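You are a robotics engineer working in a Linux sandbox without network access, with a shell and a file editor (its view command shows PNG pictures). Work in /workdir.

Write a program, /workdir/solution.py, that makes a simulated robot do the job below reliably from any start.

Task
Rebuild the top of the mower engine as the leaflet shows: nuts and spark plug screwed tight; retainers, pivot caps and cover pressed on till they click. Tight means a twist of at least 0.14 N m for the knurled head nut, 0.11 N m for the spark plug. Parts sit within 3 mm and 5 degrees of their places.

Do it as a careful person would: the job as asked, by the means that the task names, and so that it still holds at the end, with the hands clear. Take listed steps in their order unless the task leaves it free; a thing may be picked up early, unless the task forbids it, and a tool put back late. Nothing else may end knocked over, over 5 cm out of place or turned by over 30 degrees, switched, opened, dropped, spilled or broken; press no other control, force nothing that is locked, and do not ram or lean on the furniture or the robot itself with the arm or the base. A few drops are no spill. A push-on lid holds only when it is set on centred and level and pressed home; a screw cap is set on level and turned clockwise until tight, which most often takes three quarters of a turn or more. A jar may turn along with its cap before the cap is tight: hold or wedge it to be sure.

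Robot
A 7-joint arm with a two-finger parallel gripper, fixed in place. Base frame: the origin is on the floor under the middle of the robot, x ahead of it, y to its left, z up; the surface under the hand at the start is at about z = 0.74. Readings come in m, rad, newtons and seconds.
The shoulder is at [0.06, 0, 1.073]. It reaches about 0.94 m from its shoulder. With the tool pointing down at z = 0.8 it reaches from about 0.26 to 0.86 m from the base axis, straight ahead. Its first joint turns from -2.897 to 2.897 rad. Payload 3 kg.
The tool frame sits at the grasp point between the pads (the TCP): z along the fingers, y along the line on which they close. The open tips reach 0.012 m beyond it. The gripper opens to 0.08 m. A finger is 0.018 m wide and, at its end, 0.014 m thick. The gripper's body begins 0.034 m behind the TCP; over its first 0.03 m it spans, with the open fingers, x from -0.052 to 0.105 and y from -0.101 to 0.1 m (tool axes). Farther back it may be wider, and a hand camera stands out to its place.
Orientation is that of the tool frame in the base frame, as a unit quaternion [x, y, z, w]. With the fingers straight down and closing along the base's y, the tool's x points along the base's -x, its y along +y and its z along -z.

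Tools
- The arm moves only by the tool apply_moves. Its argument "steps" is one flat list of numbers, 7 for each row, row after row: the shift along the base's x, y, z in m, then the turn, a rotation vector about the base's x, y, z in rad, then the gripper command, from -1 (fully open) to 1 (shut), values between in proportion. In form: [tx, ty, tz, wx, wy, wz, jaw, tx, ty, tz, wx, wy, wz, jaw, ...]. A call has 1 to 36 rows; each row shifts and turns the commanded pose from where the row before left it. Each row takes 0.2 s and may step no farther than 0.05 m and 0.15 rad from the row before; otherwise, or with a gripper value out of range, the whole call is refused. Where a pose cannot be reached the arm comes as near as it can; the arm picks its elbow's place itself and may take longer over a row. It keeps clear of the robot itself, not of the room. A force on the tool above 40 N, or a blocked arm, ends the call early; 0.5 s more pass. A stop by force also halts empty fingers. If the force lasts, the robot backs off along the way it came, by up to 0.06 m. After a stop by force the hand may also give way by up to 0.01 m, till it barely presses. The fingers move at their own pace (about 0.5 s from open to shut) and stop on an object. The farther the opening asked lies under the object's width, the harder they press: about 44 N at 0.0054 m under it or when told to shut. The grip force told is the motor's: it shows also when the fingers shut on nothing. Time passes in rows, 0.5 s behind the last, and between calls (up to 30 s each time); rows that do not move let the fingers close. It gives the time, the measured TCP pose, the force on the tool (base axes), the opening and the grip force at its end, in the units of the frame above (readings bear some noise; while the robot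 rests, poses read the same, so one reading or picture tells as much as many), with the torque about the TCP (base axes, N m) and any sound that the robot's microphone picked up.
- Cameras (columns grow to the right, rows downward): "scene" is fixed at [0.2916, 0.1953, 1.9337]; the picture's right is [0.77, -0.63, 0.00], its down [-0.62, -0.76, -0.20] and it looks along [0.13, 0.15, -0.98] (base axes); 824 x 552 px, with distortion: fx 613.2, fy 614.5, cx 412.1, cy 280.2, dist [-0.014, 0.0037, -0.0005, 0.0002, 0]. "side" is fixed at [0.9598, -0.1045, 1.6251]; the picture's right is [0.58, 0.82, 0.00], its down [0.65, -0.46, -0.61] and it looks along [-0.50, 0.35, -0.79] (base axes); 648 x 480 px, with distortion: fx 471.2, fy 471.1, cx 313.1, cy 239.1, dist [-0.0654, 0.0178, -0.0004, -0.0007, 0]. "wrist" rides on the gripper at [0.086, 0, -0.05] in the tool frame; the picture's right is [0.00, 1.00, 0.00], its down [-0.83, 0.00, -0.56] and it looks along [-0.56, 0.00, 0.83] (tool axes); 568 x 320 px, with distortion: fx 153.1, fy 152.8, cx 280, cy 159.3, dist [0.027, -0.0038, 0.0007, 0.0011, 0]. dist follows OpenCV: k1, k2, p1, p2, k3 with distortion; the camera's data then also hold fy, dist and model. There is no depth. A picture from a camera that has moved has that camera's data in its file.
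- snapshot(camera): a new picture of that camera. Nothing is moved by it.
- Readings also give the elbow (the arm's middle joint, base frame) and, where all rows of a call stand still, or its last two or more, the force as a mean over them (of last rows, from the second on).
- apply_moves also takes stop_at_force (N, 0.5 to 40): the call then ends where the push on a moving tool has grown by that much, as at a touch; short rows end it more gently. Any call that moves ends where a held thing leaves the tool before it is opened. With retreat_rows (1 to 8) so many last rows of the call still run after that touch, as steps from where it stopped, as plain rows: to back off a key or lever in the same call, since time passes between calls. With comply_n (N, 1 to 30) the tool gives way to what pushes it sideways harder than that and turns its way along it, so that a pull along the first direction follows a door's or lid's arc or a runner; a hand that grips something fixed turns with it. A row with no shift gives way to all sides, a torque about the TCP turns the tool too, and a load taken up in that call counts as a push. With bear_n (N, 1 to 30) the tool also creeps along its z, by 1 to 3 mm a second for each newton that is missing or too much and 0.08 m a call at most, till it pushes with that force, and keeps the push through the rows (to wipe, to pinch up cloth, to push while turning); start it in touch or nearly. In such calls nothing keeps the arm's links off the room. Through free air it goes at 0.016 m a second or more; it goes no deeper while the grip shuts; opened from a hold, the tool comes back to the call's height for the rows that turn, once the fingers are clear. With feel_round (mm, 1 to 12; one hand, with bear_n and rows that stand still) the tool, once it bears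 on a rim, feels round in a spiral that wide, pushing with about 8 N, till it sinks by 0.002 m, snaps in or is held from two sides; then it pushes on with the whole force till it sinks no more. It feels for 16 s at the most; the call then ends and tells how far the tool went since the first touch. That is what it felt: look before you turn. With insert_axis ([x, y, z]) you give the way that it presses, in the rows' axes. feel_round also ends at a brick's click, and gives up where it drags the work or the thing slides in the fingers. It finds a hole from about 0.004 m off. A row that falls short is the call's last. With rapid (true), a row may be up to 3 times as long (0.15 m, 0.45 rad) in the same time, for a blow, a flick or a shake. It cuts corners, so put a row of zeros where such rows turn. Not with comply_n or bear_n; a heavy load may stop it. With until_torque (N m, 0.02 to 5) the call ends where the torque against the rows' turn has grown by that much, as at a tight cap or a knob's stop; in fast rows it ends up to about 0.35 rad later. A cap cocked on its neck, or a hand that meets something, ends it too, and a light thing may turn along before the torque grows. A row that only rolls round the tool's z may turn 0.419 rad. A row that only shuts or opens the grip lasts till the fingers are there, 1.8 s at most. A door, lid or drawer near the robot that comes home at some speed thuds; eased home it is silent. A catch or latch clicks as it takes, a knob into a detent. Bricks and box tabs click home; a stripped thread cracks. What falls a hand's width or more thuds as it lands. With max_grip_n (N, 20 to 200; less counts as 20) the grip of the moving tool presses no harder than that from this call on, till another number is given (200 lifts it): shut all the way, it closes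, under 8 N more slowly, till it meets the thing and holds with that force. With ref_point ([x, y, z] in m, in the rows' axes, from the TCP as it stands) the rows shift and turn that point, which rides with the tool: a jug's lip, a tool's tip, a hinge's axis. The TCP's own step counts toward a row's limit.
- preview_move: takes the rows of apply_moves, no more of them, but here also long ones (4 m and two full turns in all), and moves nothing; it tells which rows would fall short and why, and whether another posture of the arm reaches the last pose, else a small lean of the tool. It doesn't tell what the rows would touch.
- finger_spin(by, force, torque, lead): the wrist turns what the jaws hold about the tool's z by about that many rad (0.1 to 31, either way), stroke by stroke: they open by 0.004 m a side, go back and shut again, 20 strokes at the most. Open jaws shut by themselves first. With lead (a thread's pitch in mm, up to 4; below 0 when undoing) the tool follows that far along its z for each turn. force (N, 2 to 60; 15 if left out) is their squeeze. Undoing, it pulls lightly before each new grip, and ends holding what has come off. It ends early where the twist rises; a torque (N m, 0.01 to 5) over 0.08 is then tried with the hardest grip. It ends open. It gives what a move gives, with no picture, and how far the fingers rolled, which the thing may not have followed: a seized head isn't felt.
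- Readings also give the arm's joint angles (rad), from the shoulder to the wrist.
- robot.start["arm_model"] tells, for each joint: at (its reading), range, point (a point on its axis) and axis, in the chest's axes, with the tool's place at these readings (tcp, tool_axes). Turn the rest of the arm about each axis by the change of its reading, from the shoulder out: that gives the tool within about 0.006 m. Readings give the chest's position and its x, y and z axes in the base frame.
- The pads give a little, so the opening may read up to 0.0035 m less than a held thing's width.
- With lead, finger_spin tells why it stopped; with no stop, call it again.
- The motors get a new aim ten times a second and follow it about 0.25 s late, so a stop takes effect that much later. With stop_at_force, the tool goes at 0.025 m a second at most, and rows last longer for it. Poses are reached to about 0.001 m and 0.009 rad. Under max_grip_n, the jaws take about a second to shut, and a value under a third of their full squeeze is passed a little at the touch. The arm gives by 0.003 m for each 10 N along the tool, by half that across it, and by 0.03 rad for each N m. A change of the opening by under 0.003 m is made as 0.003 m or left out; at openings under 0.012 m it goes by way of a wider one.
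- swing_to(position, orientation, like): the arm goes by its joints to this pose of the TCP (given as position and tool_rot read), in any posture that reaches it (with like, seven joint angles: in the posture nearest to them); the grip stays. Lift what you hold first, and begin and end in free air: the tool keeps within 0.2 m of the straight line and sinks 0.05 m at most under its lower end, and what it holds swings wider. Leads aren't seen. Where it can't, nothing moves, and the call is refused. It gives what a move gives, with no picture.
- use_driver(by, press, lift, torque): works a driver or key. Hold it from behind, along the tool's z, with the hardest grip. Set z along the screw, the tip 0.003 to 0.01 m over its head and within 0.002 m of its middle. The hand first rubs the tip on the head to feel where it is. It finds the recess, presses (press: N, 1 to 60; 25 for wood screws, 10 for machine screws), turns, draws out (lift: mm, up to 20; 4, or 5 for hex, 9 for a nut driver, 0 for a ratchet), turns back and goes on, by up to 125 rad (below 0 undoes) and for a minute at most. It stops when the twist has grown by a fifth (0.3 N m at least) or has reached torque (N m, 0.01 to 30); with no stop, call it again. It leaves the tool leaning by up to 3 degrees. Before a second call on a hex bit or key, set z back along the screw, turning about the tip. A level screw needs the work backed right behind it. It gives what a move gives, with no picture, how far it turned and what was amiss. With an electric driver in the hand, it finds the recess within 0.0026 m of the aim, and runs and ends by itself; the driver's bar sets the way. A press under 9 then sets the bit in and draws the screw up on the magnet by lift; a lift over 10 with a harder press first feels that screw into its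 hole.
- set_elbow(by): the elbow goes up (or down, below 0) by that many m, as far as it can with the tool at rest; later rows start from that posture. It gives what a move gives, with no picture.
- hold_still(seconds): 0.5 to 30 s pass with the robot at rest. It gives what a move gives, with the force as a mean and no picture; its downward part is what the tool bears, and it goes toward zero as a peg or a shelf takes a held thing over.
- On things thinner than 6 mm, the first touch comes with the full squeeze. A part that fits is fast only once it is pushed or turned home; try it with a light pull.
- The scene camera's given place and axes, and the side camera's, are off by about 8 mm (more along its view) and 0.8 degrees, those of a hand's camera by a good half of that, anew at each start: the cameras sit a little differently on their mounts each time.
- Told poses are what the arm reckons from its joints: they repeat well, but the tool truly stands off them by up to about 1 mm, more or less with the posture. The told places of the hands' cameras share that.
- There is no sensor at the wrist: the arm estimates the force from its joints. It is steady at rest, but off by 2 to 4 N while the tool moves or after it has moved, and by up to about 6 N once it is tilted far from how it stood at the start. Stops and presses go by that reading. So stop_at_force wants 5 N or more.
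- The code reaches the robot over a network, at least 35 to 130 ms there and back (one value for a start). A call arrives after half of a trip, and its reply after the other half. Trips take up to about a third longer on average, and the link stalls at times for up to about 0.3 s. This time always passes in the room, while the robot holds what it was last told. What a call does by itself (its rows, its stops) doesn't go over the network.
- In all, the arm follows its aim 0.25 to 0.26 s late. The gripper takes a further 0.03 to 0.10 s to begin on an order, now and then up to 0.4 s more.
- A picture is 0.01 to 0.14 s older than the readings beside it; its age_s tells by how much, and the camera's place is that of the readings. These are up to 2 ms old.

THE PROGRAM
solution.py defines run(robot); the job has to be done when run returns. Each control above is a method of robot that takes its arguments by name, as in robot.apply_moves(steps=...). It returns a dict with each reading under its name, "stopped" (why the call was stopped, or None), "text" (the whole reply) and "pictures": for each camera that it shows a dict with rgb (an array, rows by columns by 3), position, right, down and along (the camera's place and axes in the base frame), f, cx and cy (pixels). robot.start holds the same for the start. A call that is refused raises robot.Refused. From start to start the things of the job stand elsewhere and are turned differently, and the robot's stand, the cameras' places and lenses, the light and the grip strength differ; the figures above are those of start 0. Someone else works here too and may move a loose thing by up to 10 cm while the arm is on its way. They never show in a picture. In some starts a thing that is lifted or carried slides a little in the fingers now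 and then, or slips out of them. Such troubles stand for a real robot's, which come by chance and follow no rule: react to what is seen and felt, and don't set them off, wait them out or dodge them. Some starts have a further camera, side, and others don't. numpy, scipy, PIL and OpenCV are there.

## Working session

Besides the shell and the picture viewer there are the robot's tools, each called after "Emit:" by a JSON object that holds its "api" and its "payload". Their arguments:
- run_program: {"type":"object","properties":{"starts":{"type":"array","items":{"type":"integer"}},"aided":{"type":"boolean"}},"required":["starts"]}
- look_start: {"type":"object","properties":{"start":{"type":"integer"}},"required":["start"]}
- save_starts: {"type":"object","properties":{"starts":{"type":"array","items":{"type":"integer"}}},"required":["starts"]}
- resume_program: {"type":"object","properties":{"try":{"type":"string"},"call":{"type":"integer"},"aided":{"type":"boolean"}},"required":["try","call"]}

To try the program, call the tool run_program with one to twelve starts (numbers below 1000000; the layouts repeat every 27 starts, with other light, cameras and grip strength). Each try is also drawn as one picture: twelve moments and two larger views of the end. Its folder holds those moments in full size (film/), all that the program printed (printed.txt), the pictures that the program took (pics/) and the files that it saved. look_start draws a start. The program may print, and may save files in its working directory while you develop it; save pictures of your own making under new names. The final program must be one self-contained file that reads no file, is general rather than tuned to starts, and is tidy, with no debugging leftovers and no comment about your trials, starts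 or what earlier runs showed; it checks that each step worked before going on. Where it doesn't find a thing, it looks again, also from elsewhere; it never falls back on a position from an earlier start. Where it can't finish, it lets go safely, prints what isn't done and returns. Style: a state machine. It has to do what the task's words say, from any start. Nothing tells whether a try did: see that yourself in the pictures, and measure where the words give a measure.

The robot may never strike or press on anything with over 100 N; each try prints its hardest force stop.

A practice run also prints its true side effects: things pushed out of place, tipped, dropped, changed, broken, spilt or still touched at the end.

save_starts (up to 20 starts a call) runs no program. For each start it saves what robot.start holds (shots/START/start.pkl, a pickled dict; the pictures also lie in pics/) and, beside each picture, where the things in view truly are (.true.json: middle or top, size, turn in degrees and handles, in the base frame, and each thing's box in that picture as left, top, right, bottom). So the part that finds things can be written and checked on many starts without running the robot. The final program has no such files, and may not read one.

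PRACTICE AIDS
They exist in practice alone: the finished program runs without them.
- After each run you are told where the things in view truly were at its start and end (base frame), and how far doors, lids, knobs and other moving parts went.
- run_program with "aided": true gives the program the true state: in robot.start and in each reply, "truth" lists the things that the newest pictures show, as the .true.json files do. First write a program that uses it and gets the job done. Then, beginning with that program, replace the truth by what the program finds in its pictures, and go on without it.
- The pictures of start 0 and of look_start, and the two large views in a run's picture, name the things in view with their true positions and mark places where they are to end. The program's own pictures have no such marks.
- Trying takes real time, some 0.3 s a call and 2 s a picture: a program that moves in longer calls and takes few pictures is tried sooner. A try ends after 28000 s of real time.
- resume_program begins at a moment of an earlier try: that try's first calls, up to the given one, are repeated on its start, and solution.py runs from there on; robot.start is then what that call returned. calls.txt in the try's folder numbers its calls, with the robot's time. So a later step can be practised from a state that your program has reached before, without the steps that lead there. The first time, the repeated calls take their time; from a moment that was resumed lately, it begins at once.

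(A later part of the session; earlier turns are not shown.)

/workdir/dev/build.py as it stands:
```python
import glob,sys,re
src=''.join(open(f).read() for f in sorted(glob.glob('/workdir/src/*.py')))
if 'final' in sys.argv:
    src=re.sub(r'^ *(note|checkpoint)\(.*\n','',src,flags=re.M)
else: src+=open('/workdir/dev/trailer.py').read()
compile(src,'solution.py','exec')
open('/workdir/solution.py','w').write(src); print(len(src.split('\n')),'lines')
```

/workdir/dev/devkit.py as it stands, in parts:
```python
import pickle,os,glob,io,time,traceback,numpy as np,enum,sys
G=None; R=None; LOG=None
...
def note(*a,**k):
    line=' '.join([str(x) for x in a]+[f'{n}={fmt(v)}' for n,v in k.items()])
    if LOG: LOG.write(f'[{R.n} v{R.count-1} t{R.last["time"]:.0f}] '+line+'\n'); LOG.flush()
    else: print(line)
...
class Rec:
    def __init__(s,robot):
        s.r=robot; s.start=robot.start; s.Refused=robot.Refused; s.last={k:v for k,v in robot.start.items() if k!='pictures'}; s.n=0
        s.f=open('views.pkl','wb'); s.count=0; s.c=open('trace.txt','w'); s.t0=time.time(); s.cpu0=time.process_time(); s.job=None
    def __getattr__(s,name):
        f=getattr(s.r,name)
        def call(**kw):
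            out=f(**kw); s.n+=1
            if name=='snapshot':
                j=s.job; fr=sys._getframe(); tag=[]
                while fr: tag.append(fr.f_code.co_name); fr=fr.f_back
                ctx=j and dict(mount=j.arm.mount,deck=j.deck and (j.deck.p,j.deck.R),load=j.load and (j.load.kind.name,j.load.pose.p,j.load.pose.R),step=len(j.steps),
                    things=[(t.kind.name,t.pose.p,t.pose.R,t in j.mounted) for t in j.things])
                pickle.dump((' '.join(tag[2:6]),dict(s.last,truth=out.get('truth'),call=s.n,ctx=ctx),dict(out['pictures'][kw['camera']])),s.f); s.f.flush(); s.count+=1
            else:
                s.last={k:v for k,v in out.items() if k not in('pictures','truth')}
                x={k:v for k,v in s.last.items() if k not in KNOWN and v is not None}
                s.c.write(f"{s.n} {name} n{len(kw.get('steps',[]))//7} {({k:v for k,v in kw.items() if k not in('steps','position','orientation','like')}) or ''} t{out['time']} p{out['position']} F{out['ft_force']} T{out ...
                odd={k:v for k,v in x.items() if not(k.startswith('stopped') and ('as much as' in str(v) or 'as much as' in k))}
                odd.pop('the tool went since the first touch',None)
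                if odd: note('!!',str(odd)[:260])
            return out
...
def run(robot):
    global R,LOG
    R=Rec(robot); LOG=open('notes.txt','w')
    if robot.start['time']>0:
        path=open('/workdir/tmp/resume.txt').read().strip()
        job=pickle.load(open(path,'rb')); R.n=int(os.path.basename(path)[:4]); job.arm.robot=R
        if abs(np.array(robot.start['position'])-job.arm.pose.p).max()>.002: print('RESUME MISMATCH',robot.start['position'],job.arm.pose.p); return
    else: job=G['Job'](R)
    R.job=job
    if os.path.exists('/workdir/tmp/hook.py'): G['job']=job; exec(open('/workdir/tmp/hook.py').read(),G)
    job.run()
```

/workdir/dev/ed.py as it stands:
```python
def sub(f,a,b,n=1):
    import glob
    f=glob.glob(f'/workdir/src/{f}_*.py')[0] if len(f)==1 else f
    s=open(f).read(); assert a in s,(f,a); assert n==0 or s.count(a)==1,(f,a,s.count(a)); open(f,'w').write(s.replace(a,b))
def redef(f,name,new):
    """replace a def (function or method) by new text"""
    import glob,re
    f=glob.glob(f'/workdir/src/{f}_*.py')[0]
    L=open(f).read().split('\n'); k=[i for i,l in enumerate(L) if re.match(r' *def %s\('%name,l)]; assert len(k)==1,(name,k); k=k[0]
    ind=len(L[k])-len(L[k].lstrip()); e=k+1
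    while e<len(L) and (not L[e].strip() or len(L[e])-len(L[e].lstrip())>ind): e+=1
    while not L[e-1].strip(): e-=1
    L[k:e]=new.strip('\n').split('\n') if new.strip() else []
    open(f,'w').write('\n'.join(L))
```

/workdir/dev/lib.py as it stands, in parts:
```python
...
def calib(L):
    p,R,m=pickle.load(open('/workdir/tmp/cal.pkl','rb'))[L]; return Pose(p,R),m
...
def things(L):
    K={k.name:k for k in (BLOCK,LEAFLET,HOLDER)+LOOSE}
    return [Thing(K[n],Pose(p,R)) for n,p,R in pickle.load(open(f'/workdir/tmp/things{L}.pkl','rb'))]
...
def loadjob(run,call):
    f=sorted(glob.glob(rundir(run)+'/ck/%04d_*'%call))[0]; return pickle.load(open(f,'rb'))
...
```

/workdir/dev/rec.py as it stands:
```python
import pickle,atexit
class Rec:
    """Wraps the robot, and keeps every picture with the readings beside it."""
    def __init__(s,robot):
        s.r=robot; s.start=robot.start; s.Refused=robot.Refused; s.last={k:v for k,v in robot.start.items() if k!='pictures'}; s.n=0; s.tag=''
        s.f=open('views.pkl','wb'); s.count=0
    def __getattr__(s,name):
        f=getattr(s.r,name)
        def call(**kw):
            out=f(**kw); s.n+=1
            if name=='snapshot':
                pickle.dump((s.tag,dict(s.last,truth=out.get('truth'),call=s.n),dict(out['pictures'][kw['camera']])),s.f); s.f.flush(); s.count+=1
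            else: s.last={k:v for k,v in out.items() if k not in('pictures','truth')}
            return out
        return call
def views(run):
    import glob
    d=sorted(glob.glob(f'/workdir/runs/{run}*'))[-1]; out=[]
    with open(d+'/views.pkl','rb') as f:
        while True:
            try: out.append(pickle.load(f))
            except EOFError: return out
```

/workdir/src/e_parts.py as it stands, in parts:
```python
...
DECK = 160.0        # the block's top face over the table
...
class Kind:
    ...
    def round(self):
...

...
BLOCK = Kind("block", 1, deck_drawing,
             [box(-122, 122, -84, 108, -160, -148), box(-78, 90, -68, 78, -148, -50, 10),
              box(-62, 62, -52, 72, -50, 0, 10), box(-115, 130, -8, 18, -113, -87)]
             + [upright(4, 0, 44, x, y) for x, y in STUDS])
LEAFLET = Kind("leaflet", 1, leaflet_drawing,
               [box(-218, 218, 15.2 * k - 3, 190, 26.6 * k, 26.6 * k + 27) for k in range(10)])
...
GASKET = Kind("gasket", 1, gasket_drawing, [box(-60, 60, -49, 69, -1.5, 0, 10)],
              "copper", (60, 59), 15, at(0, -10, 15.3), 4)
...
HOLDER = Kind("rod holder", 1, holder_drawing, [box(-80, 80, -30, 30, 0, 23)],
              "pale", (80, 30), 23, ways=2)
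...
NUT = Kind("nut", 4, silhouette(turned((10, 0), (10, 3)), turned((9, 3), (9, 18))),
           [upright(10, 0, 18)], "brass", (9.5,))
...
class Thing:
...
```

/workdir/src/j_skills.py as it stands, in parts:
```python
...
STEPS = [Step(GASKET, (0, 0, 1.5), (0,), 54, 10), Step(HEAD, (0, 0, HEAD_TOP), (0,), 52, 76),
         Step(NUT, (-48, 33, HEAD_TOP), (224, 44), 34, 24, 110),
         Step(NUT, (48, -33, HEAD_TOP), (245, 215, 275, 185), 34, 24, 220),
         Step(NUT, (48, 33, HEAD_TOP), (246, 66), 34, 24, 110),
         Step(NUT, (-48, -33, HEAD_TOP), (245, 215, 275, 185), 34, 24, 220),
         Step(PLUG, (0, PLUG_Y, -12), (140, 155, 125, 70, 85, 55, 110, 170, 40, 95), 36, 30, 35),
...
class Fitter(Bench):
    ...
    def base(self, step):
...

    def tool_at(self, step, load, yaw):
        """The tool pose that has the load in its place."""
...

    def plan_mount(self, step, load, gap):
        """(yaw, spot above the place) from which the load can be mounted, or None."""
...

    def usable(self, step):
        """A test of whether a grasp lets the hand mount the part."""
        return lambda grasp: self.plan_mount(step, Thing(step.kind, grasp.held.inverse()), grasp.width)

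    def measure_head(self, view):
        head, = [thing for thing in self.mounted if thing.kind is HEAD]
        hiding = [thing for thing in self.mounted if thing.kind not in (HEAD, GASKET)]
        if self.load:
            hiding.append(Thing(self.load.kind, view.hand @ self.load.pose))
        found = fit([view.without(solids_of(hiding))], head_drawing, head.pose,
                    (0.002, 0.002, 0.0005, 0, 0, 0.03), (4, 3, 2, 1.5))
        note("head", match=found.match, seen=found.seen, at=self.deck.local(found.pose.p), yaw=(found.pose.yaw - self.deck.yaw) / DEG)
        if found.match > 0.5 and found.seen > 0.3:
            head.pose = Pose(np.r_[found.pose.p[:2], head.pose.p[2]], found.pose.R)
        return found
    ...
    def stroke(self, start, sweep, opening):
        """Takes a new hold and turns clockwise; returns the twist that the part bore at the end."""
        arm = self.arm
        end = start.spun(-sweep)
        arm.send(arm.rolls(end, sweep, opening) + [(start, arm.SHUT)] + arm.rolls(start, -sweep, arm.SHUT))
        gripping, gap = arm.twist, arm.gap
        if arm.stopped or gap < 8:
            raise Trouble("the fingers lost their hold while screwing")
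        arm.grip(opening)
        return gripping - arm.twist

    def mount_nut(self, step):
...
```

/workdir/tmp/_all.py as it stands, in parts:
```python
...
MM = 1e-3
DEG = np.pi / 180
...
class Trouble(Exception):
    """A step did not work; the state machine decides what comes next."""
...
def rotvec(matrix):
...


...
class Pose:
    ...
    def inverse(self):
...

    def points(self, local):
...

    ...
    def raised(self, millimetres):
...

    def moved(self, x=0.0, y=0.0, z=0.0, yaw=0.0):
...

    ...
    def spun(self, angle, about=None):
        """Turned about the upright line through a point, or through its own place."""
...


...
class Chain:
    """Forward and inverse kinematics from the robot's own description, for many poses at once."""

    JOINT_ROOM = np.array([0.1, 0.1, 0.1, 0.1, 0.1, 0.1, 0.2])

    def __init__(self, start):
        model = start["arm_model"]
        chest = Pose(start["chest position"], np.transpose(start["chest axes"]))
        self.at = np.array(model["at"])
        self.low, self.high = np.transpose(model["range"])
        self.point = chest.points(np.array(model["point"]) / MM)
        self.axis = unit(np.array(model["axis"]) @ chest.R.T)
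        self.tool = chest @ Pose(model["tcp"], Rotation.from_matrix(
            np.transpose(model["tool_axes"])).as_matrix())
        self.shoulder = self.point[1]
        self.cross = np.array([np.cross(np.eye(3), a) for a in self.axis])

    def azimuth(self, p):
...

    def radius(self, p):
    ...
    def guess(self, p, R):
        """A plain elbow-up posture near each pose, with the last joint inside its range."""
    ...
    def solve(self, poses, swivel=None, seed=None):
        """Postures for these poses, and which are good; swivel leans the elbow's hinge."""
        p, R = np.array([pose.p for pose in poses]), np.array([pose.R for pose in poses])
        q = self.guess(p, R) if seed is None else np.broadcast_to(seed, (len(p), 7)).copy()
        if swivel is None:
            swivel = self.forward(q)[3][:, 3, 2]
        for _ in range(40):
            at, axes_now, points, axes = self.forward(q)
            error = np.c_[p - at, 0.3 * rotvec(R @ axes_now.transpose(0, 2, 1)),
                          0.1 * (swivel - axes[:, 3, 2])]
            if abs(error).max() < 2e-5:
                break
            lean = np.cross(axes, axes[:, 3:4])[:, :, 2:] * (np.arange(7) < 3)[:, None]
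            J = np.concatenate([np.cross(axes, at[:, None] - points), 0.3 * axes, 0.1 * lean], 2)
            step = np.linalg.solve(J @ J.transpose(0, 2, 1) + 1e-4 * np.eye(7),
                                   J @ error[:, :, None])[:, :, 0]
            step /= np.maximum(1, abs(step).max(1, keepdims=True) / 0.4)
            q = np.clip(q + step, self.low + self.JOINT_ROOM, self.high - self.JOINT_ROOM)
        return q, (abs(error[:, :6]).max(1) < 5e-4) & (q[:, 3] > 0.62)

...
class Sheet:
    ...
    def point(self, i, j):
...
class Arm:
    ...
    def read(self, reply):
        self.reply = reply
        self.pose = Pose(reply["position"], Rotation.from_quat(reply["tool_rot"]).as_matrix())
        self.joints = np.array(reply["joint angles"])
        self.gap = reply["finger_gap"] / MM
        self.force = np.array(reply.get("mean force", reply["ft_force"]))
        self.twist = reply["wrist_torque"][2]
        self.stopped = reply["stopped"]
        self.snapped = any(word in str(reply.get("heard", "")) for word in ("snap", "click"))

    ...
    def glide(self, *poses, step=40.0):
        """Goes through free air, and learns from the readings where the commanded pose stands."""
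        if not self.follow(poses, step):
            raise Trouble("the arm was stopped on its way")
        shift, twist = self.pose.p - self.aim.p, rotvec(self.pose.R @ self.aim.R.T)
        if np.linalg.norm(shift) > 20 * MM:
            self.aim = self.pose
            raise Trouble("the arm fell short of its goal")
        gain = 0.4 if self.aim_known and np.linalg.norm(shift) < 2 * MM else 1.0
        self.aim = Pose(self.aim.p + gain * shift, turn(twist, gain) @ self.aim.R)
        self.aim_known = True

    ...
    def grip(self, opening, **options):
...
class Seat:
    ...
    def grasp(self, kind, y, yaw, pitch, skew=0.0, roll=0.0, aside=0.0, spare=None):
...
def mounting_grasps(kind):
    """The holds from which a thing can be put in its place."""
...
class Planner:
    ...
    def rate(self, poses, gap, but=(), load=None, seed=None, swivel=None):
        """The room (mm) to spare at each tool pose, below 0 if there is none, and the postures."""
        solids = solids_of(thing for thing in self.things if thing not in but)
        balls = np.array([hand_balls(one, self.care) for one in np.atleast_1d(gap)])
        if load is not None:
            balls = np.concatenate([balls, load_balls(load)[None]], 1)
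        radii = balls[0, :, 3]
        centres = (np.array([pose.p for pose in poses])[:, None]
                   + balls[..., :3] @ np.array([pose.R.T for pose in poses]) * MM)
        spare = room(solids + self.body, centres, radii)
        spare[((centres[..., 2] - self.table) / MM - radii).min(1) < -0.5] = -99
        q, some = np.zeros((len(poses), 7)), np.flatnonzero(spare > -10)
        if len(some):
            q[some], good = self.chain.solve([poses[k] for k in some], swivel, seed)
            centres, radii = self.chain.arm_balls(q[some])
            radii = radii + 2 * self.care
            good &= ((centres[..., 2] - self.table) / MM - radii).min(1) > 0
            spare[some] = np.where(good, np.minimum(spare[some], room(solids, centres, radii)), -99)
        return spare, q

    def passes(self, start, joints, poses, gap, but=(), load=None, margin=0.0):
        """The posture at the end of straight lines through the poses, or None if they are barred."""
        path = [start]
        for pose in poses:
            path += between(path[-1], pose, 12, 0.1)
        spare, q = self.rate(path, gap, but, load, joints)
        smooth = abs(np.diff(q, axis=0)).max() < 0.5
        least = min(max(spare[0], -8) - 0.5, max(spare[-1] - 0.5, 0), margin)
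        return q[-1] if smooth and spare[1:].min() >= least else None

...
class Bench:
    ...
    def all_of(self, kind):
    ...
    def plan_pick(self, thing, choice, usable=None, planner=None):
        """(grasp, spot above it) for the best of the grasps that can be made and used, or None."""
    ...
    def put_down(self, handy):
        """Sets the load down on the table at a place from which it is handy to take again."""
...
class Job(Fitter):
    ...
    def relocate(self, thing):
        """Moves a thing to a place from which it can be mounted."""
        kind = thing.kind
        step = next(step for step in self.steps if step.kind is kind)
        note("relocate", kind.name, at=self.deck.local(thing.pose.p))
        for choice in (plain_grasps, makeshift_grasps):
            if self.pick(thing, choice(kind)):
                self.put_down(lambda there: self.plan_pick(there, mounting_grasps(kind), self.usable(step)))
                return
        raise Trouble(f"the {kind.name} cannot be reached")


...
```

```bash
cd /workdir; for d in runs/038_* runs/039_*; do echo $d $(stat -c '%y' $d/solution.py | cut -c12-19) $(stat -c '%y' $d/views.pkl | cut -c12-19) $(stat -c '%y' $d/printed.txt | cut -c12-19); done; sed -n '70,84p' runs/044_start3/trace.txt | cut -c1-170; sed -n '84,130p' runs/044_start3/trace.txt | cut -c1-130 | tail -12
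```

```text
runs/038_start30 19:40:56 19:40:57 19:40:58
runs/038_start31 19:41:16 19:41:43 19:41:30
runs/038_start32 19:41:32 19:41:58 19:41:45
runs/038_start33 19:41:15 19:41:43 19:41:30
runs/038_start34 19:41:33 19:42:00 19:41:47
runs/038_start35 19:41:15 19:41:44 19:41:29
runs/038_start36 19:41:34 19:42:02 19:41:48
runs/038_start37 19:40:57 19:41:25 19:41:10
runs/038_start38 19:40:56 19:41:23 19:41:09
runs/038_start39 19:40:55 19:41:24 19:41:09
runs/038_start40 19:41:14 19:41:16 19:41:16
runs/038_start41 19:41:31 19:41:33 19:41:33
runs/039_start42 19:43:40 19:44:05 19:43:53
runs/039_start43 19:43:23 19:43:51 19:43:38
runs/039_start44 19:43:23 19:43:51 19:43:37
runs/039_start45 19:43:42 19:44:07 19:43:55
runs/039_start46 19:43:21 19:43:48 19:43:35
runs/039_start57 19:43:24 19:43:52 19:43:38
runs/039_start67 19:43:39 19:44:05 19:43:52
runs/039_start68 19:43:43 19:44:10 19:43:56
142 apply_moves n1  t253.4 p[0.4388, 0.5074, 0.9586] F[-0.1, 1.9, 0.4] T[-0.02, 0.16, -0.09] g0.024 0.0 q[1.11, 0.38, -0.195, 1.859, 0.091, 0.915, -0.346] 
143 apply_moves n13  t257.1 p[0.4391, 0.5078, 0.9582] F[-3.7, -0.5, 0.4] T[-0.17, 0.02, 0.08] g0.016 43.5 q[1.096, 0.382, -0.18, 1.859, 0.08, 0.909, -0.34] 
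144 apply_moves n1  t258.8 p[0.4392, 0.5078, 0.9584] F[-0.3, 2.7, 1.0] T[-0.15, 0.11, 0.02] g0.0242 0.0 q[1.096, 0.38, -0.18, 1.859, 0.08, 0.909, -0.339] 
145 apply_moves n13  t262.9 p[0.439, 0.5075, 0.9585] F[-2.1, -2.5, 1.0] T[-0.04, 0.13, -0.01] g0.0172 43.0 q[1.089, 0.38, -0.175, 1.857, 0.082, 0.915, -0.335] 
146 apply_moves n1  t264.3 p[0.4391, 0.5074, 0.9586] F[0.1, 1.5, 1.2] T[-0.02, 0.1, -0.01] g0.024 0.1 q[1.089, 0.38, -0.175, 1.859, 0.082, 0.913, -0.335] 
147 apply_moves n13  t268.1 p[0.4392, 0.508, 0.958] F[-0.4, -2.7, 0.6] T[-0.09, 0.02, -0.02] g0.016 42.6 q[1.079, 0.38, -0.162, 1.859, 0.072, 0.909, -0.328] 
148 apply_moves n1  t269.8 p[0.439, 0.5081, 0.9582] F[0.3, 2.6, 0.6] T[-0.15, 0.02, -0.06] g0.024 0.1 q[1.079, 0.379, -0.162, 1.859, 0.072, 0.908, -0.328] 
149 apply_moves n13  t273.5 p[0.439, 0.5076, 0.9582] F[-3.3, -2.8, 1.7] T[-0.08, 0.05, 0.06] g0.0168 43.4 q[1.068, 0.379, -0.152, 1.857, 0.07, 0.913, -0.333] 
150 apply_moves n1  t274.9 p[0.4391, 0.5076, 0.9583] F[0.7, 1.2, 0.7] T[-0.02, 0.21, 0.04] g0.0238 0.1 q[1.068, 0.379, -0.152, 1.859, 0.07, 0.911, -0.333] 
151 apply_moves n13  t278.5 p[0.4391, 0.5077, 0.9582] F[-2.6, -2.8, 0.6] T[-0.07, 0.19, -0.16] g0.016 42.8 q[1.063, 0.38, -0.147, 1.855, 0.066, 0.915, -0.328] 
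152 apply_moves n1  t279.9 p[0.4392, 0.5076, 0.9583] F[0.6, 1.0, -0.6] T[-0.07, 0.19, -0.16] g0.024 0.1 q[1.063, 0.379, -0.147, 1.857, 0.066, 0.913, -0.328] 
153 apply_moves n13  t283.6 p[0.439, 0.5076, 0.958] F[-2.1, -1.9, 0.4] T[-0.21, -0.05, 0.05] g0.0168 43.1 q[1.066, 0.38, -0.148, 1.857, 0.07, 0.913, -0.328] 
154 apply_moves n1  t285.3 p[0.439, 0.5077, 0.9582] F[-0.4, 1.7, 1.0] T[0.04, 0.02, 0.12] g0.0238 0.0 q[1.066, 0.379, -0.148, 1.857, 0.066, 0.913, -0.326] 
155 apply_moves n13  t289.1 p[0.4393, 0.5082, 0.9582] F[-2.5, -3.3, 1.5] T[0.04, 0.12, -0.09] g0.016 43.2 q[1.065, 0.38, -0.147, 1.855, 0.068, 0.913, -0.328] 
156 apply_moves n1  t290.4 p[0.4393, 0.5082, 0.9583] F[-0.5, 1.3, 1.3] T[-0.02, 0.1, -0.11] g0.024 0.0 q[1.063, 0.38, -0.147, 1.857, 0.068, 0.911, -0.328] 
185 apply_moves n13  t366.8 p[0.4397, 0.5091, 0.9585] F[-1.0, 0.5, 0.5] T[-0.25, -0.13, 0.27] g0.0166 43.0 q[1.038, 0.38, -0.119, 
186 apply_moves n1  t367.8 p[0.4397, 0.5092, 0.9585] F[-1.1, 0.9, 0.9] T[-0.15, 0.0, 0.06] g0.0236 0.1 q[1.04, 0.38, -0.12, 1.854,
187 apply_moves n7  t369.8 p[0.4396, 0.5089, 1.0091] F[-0.5, 1.3, 0.2] T[0.02, -0.07, 0.04] g0.0236 0.0 q[1.035, 0.318, -0.115, 1.
189 apply_moves n6  t401.6 p[0.4395, 0.5087, 1.0726] F[-0.7, 0.1, -0.2] T[-0.04, -0.01, -0.11] g0.0236 0.0 q[1.026, 0.264, -0.108,
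190 swing_to n0  t404.1 p[0.5146, 0.2241, 1.0808] F[-0.1, 0.7, 1.6] T[0.04, 0.06, -0.01] g0.0236 0.0 q[0.487, -0.129, -0.026, 2.19
191 apply_moves n11  t407.7 p[0.514, 0.2222, 0.8075] F[-0.1, 1.3, 0.5] T[-0.1, 0.05, -0.02] g0.0276 0.0 q[0.464, 0.375, -0.009, 2.
193 apply_moves n3  t409.0 p[0.5117, 0.2234, 0.7865] F[-0.4, 0.7, 0.0] T[-0.13, 0.03, -0.1] g0.0276 0.1 q[0.459, 0.431, 0.0, 2.36,
194 apply_moves n3  t410.1 p[0.5118, 0.2233, 0.7867] F[-0.3, 0.6, 0.1] T[-0.12, 0.04, -0.09] g0.0276 0.1 q[0.459, 0.429, 0.0, 2.36
195 apply_moves n8 {'stop_at_force': 8} t412.3 p[0.5116, 0.2229, 0.7572] F[0.1, 1.3, 1.7] T[-0.15, 0.09, -0.05] g0.0276 0.1 q[0.46
196 apply_moves n3  t413.5 p[0.5116, 0.2229, 0.7572] F[0.0, 1.2, 1.7] T[-0.14, 0.08, -0.05] g0.0276 0.2 q[0.466, 0.511, -0.005, 2.
197 apply_moves n1  t414.4 p[0.5116, 0.2229, 0.7571] F[0.3, 1.3, 1.6] T[-0.15, 0.11, -0.03] g0.0172 43.0 q[0.466, 0.511, -0.005, 2
198 apply_moves n6  t416.2 p[0.5118, 0.2231, 0.8069] F[-0.8, 1.2, -0.4] T[-0.06, 0.11, -0.12] g0.0172 42.7 q[0.466, 0.375, -0.007,
```

```bash
cd /workdir; cat > tmp/t.py <<'EOF'
import sys; sys.path.insert(0,'/workdir/dev')
from lib import *
import time
job=loadjob('044',188)
step=job.steps[0]; print(step.place, step.turns, 'deck yaw',job.deck.yaw/DEG,'az',job.chain.azimuth(job.deck.p)/DEG, job.chain.radius(job.deck.p))
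g=mounting_grasps(NUT)[0]; load=Thing(NUT,g.held.inverse())
pl=job.planner; axis=job.base(step)(*step.place)
for yaw in range(0,360,15):
    top=job.tool_at(step,load,yaw*DEG).raised(step.lift)
    sp,q=pl.rate([top],18,(),load,swivel=0.0)
    down=top.raised(-step.lift)
    near=job.mounted+job.all_of(BLOCK)
    path=[down.spun(-s*220*DEG,axis) for s in np.linspace(0,1,5)]
    print(yaw,sp.round(1),q[0].round(2),pl.rate(path,24,near,swivel=0.)[0].round(0), pl.rate([down],24,swivel=0.)[0].round(1))
EOF
timeout 100 python tmp/t.py
```

```text
(48, -33, 35.5) (245, 215, 275, 185) deck yaw -44.544062471692584 az 49.16695358380431 0.5954508273433062
0 [21.5] [ 0.78  0.14 -0.    2.13  0.    0.88  1.55] [ 40. -99.  40.  40.  40.] [3.2]
15 [19.8] [ 0.78  0.14 -0.    2.13  0.    0.88  1.29] [ 40. -99.  40.  40.  40.] [0.5]
30 [19.6] [ 0.78  0.14 -0.    2.13  0.    0.88  1.03] [ 40. -99.  40.  40.  40.] [-0.1]
45 [20.7] [ 0.78  0.14 -0.    2.13  0.    0.88  0.77] [ 40.  40. -99.  40.  40.] [0.]
60 [19.5] [ 0.78  0.14 -0.    2.13  0.    0.88  0.51] [ 40.  40. -99.  40.  40.] [-0.1]
75 [19.8] [ 0.78  0.14 -0.    2.13  0.    0.88  0.24] [ 40.  40. -99.  40.  40.] [2.9]
90 [21.5] [ 0.78  0.14 -0.    2.13  0.    0.88 -0.02] [ 40.  40. -99.  40.  40.] [4.5]
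105 [21.5] [ 0.78  0.14 -0.    2.13  0.    0.88 -0.28] [ 40.  40.  40. -99.  40.] [4.5]
120 [21.5] [ 0.78  0.14 -0.    2.13  0.    0.88 -0.54] [ 40.  40.  40. -99.  40.] [4.5]
135 [21.5] [ 0.78  0.14 -0.    2.13  0.    0.88 -0.8 ] [ 40.  40.  40. -99.  40.] [4.5]
150 [21.5] [ 0.78  0.14 -0.    2.13  0.    0.88 -1.06] [ 40.  40.  40.  40. -99.] [4.5]
165 [21.5] [ 0.78  0.14 -0.    2.13  0.    0.88 -1.33] [ 40.  40.  40.  40. -99.] [4.5]
180 [21.5] [ 0.78  0.14 -0.    2.13  0.    0.88 -1.59] [ 40.  40.  40.  40. -99.] [3.2]
195 [19.8] [ 0.78  0.14 -0.    2.13  0.    0.88 -1.85] [ 40.  40.  40.  40. -99.] [0.5]
210 [19.6] [ 0.78  0.14 -0.    2.13  0.    0.88 -2.11] [40. 40. 40. 40. 40.] [-0.1]
225 [20.7] [ 0.78  0.14 -0.    2.13  0.    0.88 -2.37] [40. 40. 40. 40. 40.] [0.]
240 [19.5] [ 0.78  0.14 -0.    2.13  0.    0.88 -2.63] [40. 40. 40. 40. 40.] [-0.1]
255 [19.8] [ 0.78  0.14 -0.    2.13  0.    0.88 -2.9 ] [40. 40. 40. 40. 40.] [2.9]
270 [21.5] [ 0.78  0.14 -0.    2.13  0.    0.88 -3.16] [40. 40. 40. 40. 40.] [4.5]
285 [21.5] [ 0.78  0.14 -0.    2.13  0.    0.88 -3.42] [40. 40. 40. 40. 40.] [4.5]
300 [-99.] [ 0.76  0.14  0.01  2.13 -0.    0.88 -3.45] [-99.  40.  40.  40.  40.] [-99.]
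315 [-99.] [ 0.81  0.14 -0.03  2.13  0.01  0.88  1.88] [-99.  40.  40.  40.  40.] [-99.]
330 [-99.] [ 0.79  0.14 -0.01  2.13  0.    0.88  1.88] [-99.  40.  40.  40.  40.] [-99.]
345 [21.5] [ 0.78  0.14 -0.    2.13  0.    0.88  1.82] [ 40. -99.  40.  40.  40.] [4.5]
```

```bash
cd /workdir; awk '$1>=136 && $1<=187 {print $1,$4,$5,$6,$7}' runs/044_start3/trace.txt | awk 'NR%4==0' | tr '\n' ';'; cat > tmp/m.py <<'EOF'
import sys; sys.path.insert(0,'/workdir/dev')
from ed import *
sub('h','''        spare, q = self.rate(path, gap, but, load, joints)
        smooth''','''        rolls = np.cumsum([0] + [rotvec(a.R.T @ b.R)[2] for a, b in zip(path, path[1:])])
        spare, q = self.rate(path, gap, but, load, joints + np.outer(rolls, np.eye(7)[6]))
        smooth''')
sub('h','''            q[some], good = self.chain.solve([poses[k] for k in some], swivel, seed)
''','''            seed = None if seed is None else np.broadcast_to(seed, q.shape)[some]
            q[some], good = self.chain.solve([poses[k] for k in some], swivel, seed)
''')
sub('b','''    JOINT_ROOM = np.array([0.1, 0.1, 0.1, 0.1, 0.1, 0.1, 0.2])
''','''    JOINT_ROOM = np.array([0.1, 0.1, 0.1, 0.1, 0.1, 0.1, 0.2])
    MOST_EFFORT = 5000      # solutions that a search for one move may ask for
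''')
sub('b','''        self.shoulder = self.point[1]
''','''        self.shoulder = self.point[1]
        self.effort = 0
''')
sub('b','''        p, R = np.array([pose.p for pose in poses]), np.array([pose.R for pose in poses])
        q = self.guess(p, R) if seed is None else np.broadcast_to(seed, (len(p), 7)).copy()
''','''        self.effort += 1
        if self.effort % self.MOST_EFFORT == 0:
            raise Trouble("no way for the arm was found")
        p, R = np.array([pose.p for pose in poses]), np.array([pose.R for pose in poses])
        q = self.guess(p, R) if seed is None else seed
''')
sub('g','''        self.reply = reply
''','''        self.reply, self.chain.effort = reply, 0
''')
redef('j','usable','''
    def usable(self, step):
        """A test of whether a grasp lets the hand mount the part."""
        known = {}

        def test(grasp):
            load = Thing(step.kind, grasp.held.inverse())
            key = tuple(np.round(self.tool_at(step, load, 0).points(100 * np.eye(3)), 4).flat)
            if key not in known:
                known[key] = self.plan_mount(step, load, grasp.width)
            return known[key]

        return test
''')
sub('k','''                self.put_down(lambda there: self.plan_pick(there, mounting_grasps(kind), self.usable(step)))
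''','''                self.put_down(lambda there: self.plan_pick(there, holds))
''')
sub('k','''        note("relocate", kind.name''','''        holds = list(filter(self.usable(step), mounting_grasps(kind)))
        if not holds:
            raise Trouble(f"the {kind.name}'s place cannot be reached")
        note("relocate", kind.name''')
sub('g','''        shift, twist = self.pose.p - self.aim.p, rotvec(self.pose.R @ self.aim.R.T)
        if np.linalg.norm(shift) > 20 * MM:
            self.aim = self.pose
            raise Trouble("the arm fell short of its goal")
''','''        self.learn()

    def learn(self):
        """Learns from the readings of a free tool where the commanded pose stands."""
        shift, twist = self.pose.p - self.aim.p, rotvec(self.pose.R @ self.aim.R.T)
        if np.linalg.norm(shift) > 20 * MM:
            self.aim = self.pose
            raise Trouble("the arm fell short of its goal")
''')
sub('g','"""Goes through free air, and learns from the readings where the commanded pose stands."""','"""Goes through free air."""')
sub('j','''        arm.grip(opening)
        return gripping - arm.twist''','''        arm.grip(opening)
        arm.learn()
        return gripping - arm.twist''')
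sub('/workdir/dev/devkit.py',"    R.job=job\n","    R.job=job; job.chain.effort=0\n")
sub('/workdir/dev/devkit.py',"            out=f(**kw); s.n+=1\n","            cpu=time.process_time()-s.cpu1\n            if cpu>6: note('slow',cpu=cpu,effort=s.job and s.job.chain.effort)\n            signal.setitimer(signal.ITIMER_VIRTUAL,200)\n            out=f(**kw); s.n+=1; s.cpu1=time.process_time()\n")
sub('/workdir/dev/devkit.py',"s.job=None\n","s.job=None; s.cpu1=s.cpu0\n")
sub('/workdir/dev/devkit.py',"import pickle,","import signal,pickle,")
EOF
python tmp/m.py; python dev/build.py; cat > tmp/t.py <<'EOF'
import sys; sys.path.insert(0,'/workdir/dev')
from lib import *
import time
# can every step be mounted on every layout?
job=loadjob('044',188); job.chain.effort=0
for L in range(27):
    deck,m=calib(L); job.deck=deck; T=things(L); job.fixed=[t for t in T if t.kind in (BLOCK,LEAFLET,HOLDER)]; job.loose=[]; job.mounted=[]
    job.level=deck(z=-DECK)[2]; out=[]; t0=time.time()
    for st in STEPS:
        job.chain.effort=0
        if st.kind is not GASKET:
            u=job.usable(st); ok=next((g for g in sorted(mounting_grasps(st.kind),key=lambda g:g.cost) if u(g)),None)
            out.append('%d'%(u(ok)[0]/DEG) if ok else 'XX'+st.kind.name)
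        job.mounted.append(Thing(st.kind,job.base(st).moved(*st.place)))
    print(L,'%.0f'%((job.chain.azimuth(deck.p)-deck.yaw)/DEG%360),' '.join(out),'%.1fs'%(time.time()-t0))
EOF
timeout 500 python tmp/t.py
```

```text
139 t247.1 p[0.4387, 0.5086, 0.9585];143 t257.1 p[0.4391, 0.5078, 0.9582];147 t268.1 p[0.4392, 0.508, 0.958];151 t278.5 p[0.4391, 0.5077, 0.9582];155 t289.1 p[0.4393, 0.5082, 0.9582];159 t299.7 p[0.4393, 0.5078, 0.9583];163 t309.6 p[0.4389, 0.5071, 0.9583];167 t319.9 p[0.4394, 0.5089, 0.9582];171 t329.6 p[0.439, 0.5078, 0.9581];175 t339.8 p[0.4389, 0.5077, 0.958];179 t350.6 p[0.4396, 0.5091, 0.9581];183 t361.4 p[0.4396, 0.5092, 0.958];187 t369.8 p[0.4396, 0.5089, 1.0091];2045 lines
0 89 0 224 245 246 245 140 45 135 45 135 90 90 0 0 180 180 0 0.6s
1 113 0 224 245 246 245 170 45 135 45 135 90 90 0 0 180 180 0 0.7s
2 90 0 224 245 246 245 140 45 135 45 135 90 90 0 0 180 180 0 0.5s
3 94 0 224 245 246 245 140 45 135 45 135 90 90 0 0 180 180 0 0.5s
4 95 0 224 245 246 245 140 45 135 45 135 90 90 0 0 180 180 0 0.6s
5 81 0 224 245 246 245 140 45 135 45 135 90 90 0 0 180 180 0 0.5s
6 89 0 224 245 246 245 140 45 135 45 135 90 90 0 0 180 180 0 0.5s
7 106 0 224 245 246 245 155 45 135 45 135 90 90 0 0 180 180 0 0.6s
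8 137 0 224 275 246 275 170 45 135 45 135 90 90 0 0 180 180 0 0.8s
9 83 0 224 245 246 245 140 45 135 45 135 90 90 0 0 180 180 0 0.5s
10 52 0 224 215 246 245 140 45 135 45 135 90 90 0 0 180 180 0 0.6s
11 85 0 224 245 246 245 140 45 135 45 135 90 90 0 0 180 180 0 0.5s
12 86 0 224 245 246 245 140 45 135 45 135 90 90 0 0 180 180 0 0.5s
13 103 0 224 245 246 245 155 45 135 45 135 90 90 0 0 180 180 0 0.5s
14 94 0 224 245 246 245 140 45 135 45 135 90 90 0 0 180 180 0 0.5s
15 95 0 224 245 246 245 140 45 135 45 135 90 90 0 0 180 180 0 0.6s
16 99 0 224 245 246 245 155 45 135 45 135 90 90 0 0 180 180 0 0.6s
17 94 0 224 245 246 245 140 45 135 45 135 90 90 0 0 180 180 0 0.5s
18 80 0 224 245 246 245 140 45 135 45 135 90 90 0 0 180 180 0 0.6s
19 85 0 224 245 246 245 140 45 135 45 135 90 90 0 0 180 180 0 0.6s
20 83 0 224 245 246 245 140 45 135 45 135 90 90 0 0 180 180 0 0.6s
21 84 0 224 245 246 245 140 45 135 45 135 90 90 0 0 180 180 0 0.6s
22 106 0 224 245 246 245 155 45 135 45 135 90 90 0 0 180 180 0 0.6s
23 100 0 224 245 246 245 155 45 135 45 135 90 90 0 0 180 180 0 0.6s
24 99 0 224 245 246 245 155 45 135 45 135 90 90 0 0 180 180 0 0.6s
25 129 0 224 245 246 275 170 45 135 45 135 90 90 0 0 180 180 0 0.7s
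26 89 0 224 245 246 245 140 45 135 45 135 90 90 0 0 180 180 0 0.6s
```

Emit:
{"api": "run_program", "payload": {"starts": [3,0,2,4]}}

```text
start 3: the program ran to its end; ended at 294 s after 164 calls; force stops 1, the hardest at 40 N; side effects: eng head is still touched; eng nut0 is still touched; picture: runs/045_start3/film.png
truly, at the start (base frame, m): copper head gasket middle [0.325, 0.631, 0.755], turned -38.0 degrees; cylinder head middle [0.169, 0.53, 0.78], turned 110.0 degrees; push rod middle [0.677, 0.316, 0.808], turned -46.0 degrees; valve spring middle [0.6, 0.103, 0.75], turned 57.0 degrees; rocker arm middle [0.244, 0.834, 0.745], turned 172.0 degrees; push rod middle [0.712, 0.277, 0.808], turned -46.0 degrees; valve spring middle [0.673, 0.481, 0.75], turned -108.0 degrees; rocker arm middle [0.407, 0.706, 0.745], turned 1.0 degrees; knurled head nut middle [0.539, 0.266, 0.749], turned -26.0 degrees; knurled head nut middle [0.514, 0.223, 0.749], turned 132.0 degrees; knurled head nut middle [0.703, -0.018, 0.749], turned 86.0 degrees; knurled head nut middle [0.553, 0.21, 0.749], turned 41.0 degrees; spark plug middle [0.45, 0.205, 0.75], turned -124.0 degrees; spring retainer middle [0.557, 0.576, 0.744], turned 118.0 degrees; spring retainer middle [0.755, 0.442, 0.744], turned 97.0 degrees; red pivot cap middle [0.589, 0.148, 0.748], turned 51.0 degrees
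truly, at the end (base frame, m): copper head gasket middle [0.458, 0.457, 0.901], turned -45.0 degrees; cylinder head middle [0.458, 0.457, 0.942], turned -45.0 degrees; push rod middle [0.677, 0.316, 0.808], turned -46.0 degrees; valve spring middle [0.6, 0.103, 0.75], turned 57.0 degrees; rocker arm middle [0.244, 0.834, 0.745], turned 172.0 degrees; push rod middle [0.712, 0.277, 0.808], turned -46.0 degrees; valve spring middle [0.673, 0.481, 0.75], turned -108.0 degrees; rocker arm middle [0.407, 0.706, 0.745], turned 1.0 degrees; knurled head nut middle [0.44, 0.508, 0.949], turned 63.0 degrees; knurled head nut middle [0.514, 0.223, 0.749], turned 132.0 degrees; knurled head nut middle [0.703, -0.018, 0.749], turned 86.0 degrees; knurled head nut middle [0.553, 0.21, 0.749], turned 41.0 degrees; spark plug middle [0.45, 0.205, 0.75], turned -124.0 degrees; spring retainer middle [0.689, 0.13, 0.744], turned -79.0 degrees; spring retainer middle [0.755, 0.442, 0.744], turned 97.0 degrees; red pivot cap middle [0.589, 0.148, 0.748], turned 51.0 degrees
Trouble: the fingers lost their hold while screwing.
Not done: nut, nut, nut, nut, spark plug, spring, spring, retainer, retainer, push rod, push rod, rocker, rocker, pivot cap, pivot cap, cover.

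start 0: the program ran to its end; ended at 551 s after 307 calls; force stops 0; side effects: none; picture: runs/045_start0/film.png
truly, at the start (base frame, m): copper head gasket middle [0.352, 0.639, 0.755], turned -45.0 degrees; cylinder head middle [0.282, 0.479, 0.78], turned 61.0 degrees; push rod middle [0.792, 0.309, 0.808], turned -55.0 degrees; valve spring middle [0.792, 0.112, 0.75], turned -63.0 degrees; rocker arm middle [0.493, 0.662, 0.745], turned -95.0 degrees; push rod middle [0.821, 0.265, 0.808], turned -55.0 degrees; valve spring middle [0.622, 0.263, 0.75], turned -72.0 degrees; rocker arm middle [0.112, 0.561, 0.745], turned -97.0 degrees; knurled head nut middle [0.645, 0.06, 0.749], turned 83.0 degrees; knurled head nut middle [0.571, 0.204, 0.749], turned 74.0 degrees; knurled head nut middle [0.703, 0.12, 0.749], turned -41.0 degrees; knurled head nut middle [0.389, 0.279, 0.749], turned 146.0 degrees; spark plug middle [0.472, 0.281, 0.75], turned -160.0 degrees; spring retainer middle [0.594, 0.497, 0.744], turned -80.0 degrees; spring retainer middle [0.773, 0.195, 0.744], turned 91.0 degrees; red pivot cap middle [0.69, 0.368, 0.748], turned 101.0 degrees
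truly, at the end (base frame, m): copper head gasket middle [0.352, 0.639, 0.755], turned -45.0 degrees; cylinder head middle [0.785, -0.025, 0.78], turned 88.0 degrees; push rod middle [0.792, 0.309, 0.808], turned -55.0 degrees; valve spring middle [0.788, 0.116, 0.75], turned -54.0 degrees; rocker arm middle [0.226, 0.494, 0.745], turned 161.0 degrees; push rod middle [0.821, 0.265, 0.808], turned -55.0 degrees; valve spring middle [0.286, 0.414, 0.75], turned 168.0 degrees; rocker arm middle [0.006, 0.716, 0.745], turned -176.0 degrees; knurled head nut middle [0.647, 0.056, 0.749], turned 27.0 degrees; knurled head nut middle [0.547, 0.155, 0.749], turned -47.0 degrees; knurled head nut middle [0.468, 0.213, 0.749], turned 47.0 degrees; knurled head nut middle [0.066, 0.615, 0.749], turned -132.0 degrees; spark plug middle [0.146, 0.575, 0.75], turned 171.0 degrees; spring retainer middle [0.594, 0.497, 0.744], turned -80.0 degrees; spring retainer middle [0.793, 0.209, 0.744], turned 91.0 degrees; red pivot cap middle [0.587, 0.094, 0.748], turned 172.0 degrees
Trouble: the arm was stopped on its way.
Not done: gasket, head, nut, nut, nut, nut, spark plug, spring, spring, retainer, retainer, push rod, push rod, rocker, rocker, pivot cap, pivot cap, cover.

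start 2: the program ran to its end; ended at 207 s after 112 calls; force stops 1, the hardest at 40 N; side effects: none; picture: runs/045_start2/film.png
truly, at the start (base frame, m): copper head gasket middle [0.754, 0.218, 0.755], turned -101.0 degrees; cylinder head middle [0.573, 0.184, 0.78], turned 51.0 degrees; push rod middle [0.855, -0.284, 0.808], turned -111.0 degrees; valve spring middle [0.747, -0.151, 0.75], turned 159.0 degrees; rocker arm middle [0.782, 0.427, 0.745], turned 1.0 degrees; push rod middle [0.835, -0.333, 0.808], turned -111.0 degrees; valve spring middle [0.545, -0.155, 0.75], turned -154.0 degrees; rocker arm middle [0.634, 0.499, 0.745], turned 131.0 degrees; knurled head nut middle [0.578, -0.387, 0.749], turned 160.0 degrees; knurled head nut middle [0.549, 0.014, 0.749], turned -110.0 degrees; knurled head nut middle [0.585, -0.343, 0.749], turned 153.0 degrees; knurled head nut middle [0.678, -0.248, 0.749], turned 52.0 degrees; spark plug middle [0.627, -0.147, 0.75], turned -75.0 degrees; spring retainer middle [0.677, -0.349, 0.744], turned 23.0 degrees; spring retainer middle [0.524, -0.359, 0.744], turned 109.0 degrees; red pivot cap middle [0.541, -0.267, 0.748], turned -44.0 degrees
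truly, at the end (base frame, m): copper head gasket middle [0.754, 0.218, 0.755], turned -101.0 degrees; cylinder head middle [0.588, -0.52, 0.78], turned -135.0 degrees; push rod middle [0.855, -0.284, 0.808], turned -111.0 degrees; valve spring middle [0.747, -0.151, 0.75], turned 159.0 degrees; rocker arm middle [0.782, 0.427, 0.745], turned 1.0 degrees; push rod middle [0.835, -0.333, 0.808], turned -111.0 degrees; valve spring middle [0.545, -0.155, 0.75], turned -154.0 degrees; rocker arm middle [0.634, 0.499, 0.745], turned 131.0 degrees; knurled head nut middle [0.578, -0.387, 0.749], turned 160.0 degrees; knurled head nut middle [0.549, 0.014, 0.749], turned -110.0 degrees; knurled head nut middle [0.585, -0.343, 0.749], turned 153.0 degrees; knurled head nut middle [0.678, -0.248, 0.749], turned 52.0 degrees; spark plug middle [0.627, -0.147, 0.75], turned -75.0 degrees; spring retainer middle [0.677, -0.349, 0.744], turned 23.0 degrees; spring retainer middle [0.524, -0.359, 0.744], turned 109.0 degrees; red pivot cap middle [0.541, -0.267, 0.748], turned -44.0 degrees
Trouble: the fingers met something on their way to the rocker.
Not done: gasket, head, nut, nut, nut, nut, spark plug, spring, spring, retainer, retainer, push rod, push rod, rocker, rocker, pivot cap, pivot cap, cover.

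start 4: the program ran to its end; ended at 355 s after 207 calls; force stops 0; side effects: none; picture: runs/045_start4/film.png
truly, at the start (base frame, m): copper head gasket middle [0.244, 0.627, 0.755], turned -58.0 degrees; cylinder head middle [0.17, 0.448, 0.78], turned -127.0 degrees; push rod middle [0.606, 0.213, 0.808], turned -50.0 degrees; valve spring middle [0.332, 0.27, 0.75], turned 159.0 degrees; rocker arm middle [0.146, 0.718, 0.745], turned -90.0 degrees; push rod middle [0.638, 0.172, 0.808], turned -50.0 degrees; valve spring middle [0.383, 0.134, 0.75], turned 82.0 degrees; rocker arm middle [0.079, 0.527, 0.745], turned -57.0 degrees; knurled head nut middle [0.459, 0.089, 0.749], turned 25.0 degrees; knurled head nut middle [0.405, 0.199, 0.749], turned -5.0 degrees; knurled head nut middle [0.601, 0.391, 0.749], turned -139.0 degrees; knurled head nut middle [0.567, 0.045, 0.749], turned -4.0 degrees; spark plug middle [0.459, 0.517, 0.75], turned -12.0 degrees; spring retainer middle [0.742, 0.386, 0.744], turned 114.0 degrees; spring retainer middle [0.471, 0.143, 0.744], turned 146.0 degrees; red pivot cap middle [0.778, 0.241, 0.748], turned 175.0 degrees
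truly, at the end (base frame, m): copper head gasket middle [0.244, 0.627, 0.755], turned -58.0 degrees; cylinder head middle [0.72, -0.099, 0.78], turned 82.0 degrees; push rod middle [0.606, 0.213, 0.808], turned -50.0 degrees; valve spring middle [0.332, 0.27, 0.75], turned 159.0 degrees; rocker arm middle [0.741, 0.08, 0.745], turned 96.0 degrees; push rod middle [0.638, 0.172, 0.808], turned -50.0 degrees; valve spring middle [0.383, 0.134, 0.75], turned 82.0 degrees; rocker arm middle [0.081, 0.5, 0.745], turned -93.0 degrees; knurled head nut middle [0.701, 0.301, 0.749], turned 48.0 degrees; knurled head nut middle [0.14, 0.401, 0.749], turned 13.0 degrees; knurled head nut middle [0.64, 0.379, 0.749], turned -135.0 degrees; knurled head nut middle [0.52, 0.04, 0.749], turned 1.0 degrees; spark plug middle [0.54, 0.52, 0.75], turned -133.0 degrees; spring retainer middle [0.742, 0.386, 0.744], turned 114.0 degrees; spring retainer middle [0.471, 0.143, 0.744], turned 146.0 degrees; red pivot cap middle [0.778, 0.241, 0.748], turned 175.0 degrees
Trouble: the spring is not where it was.
Not done: gasket, head, nut, nut, nut, nut, spark plug, spring, spring, retainer, retainer, push rod, push rod, rocker, rocker, pivot cap, pivot cap, cover.
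```

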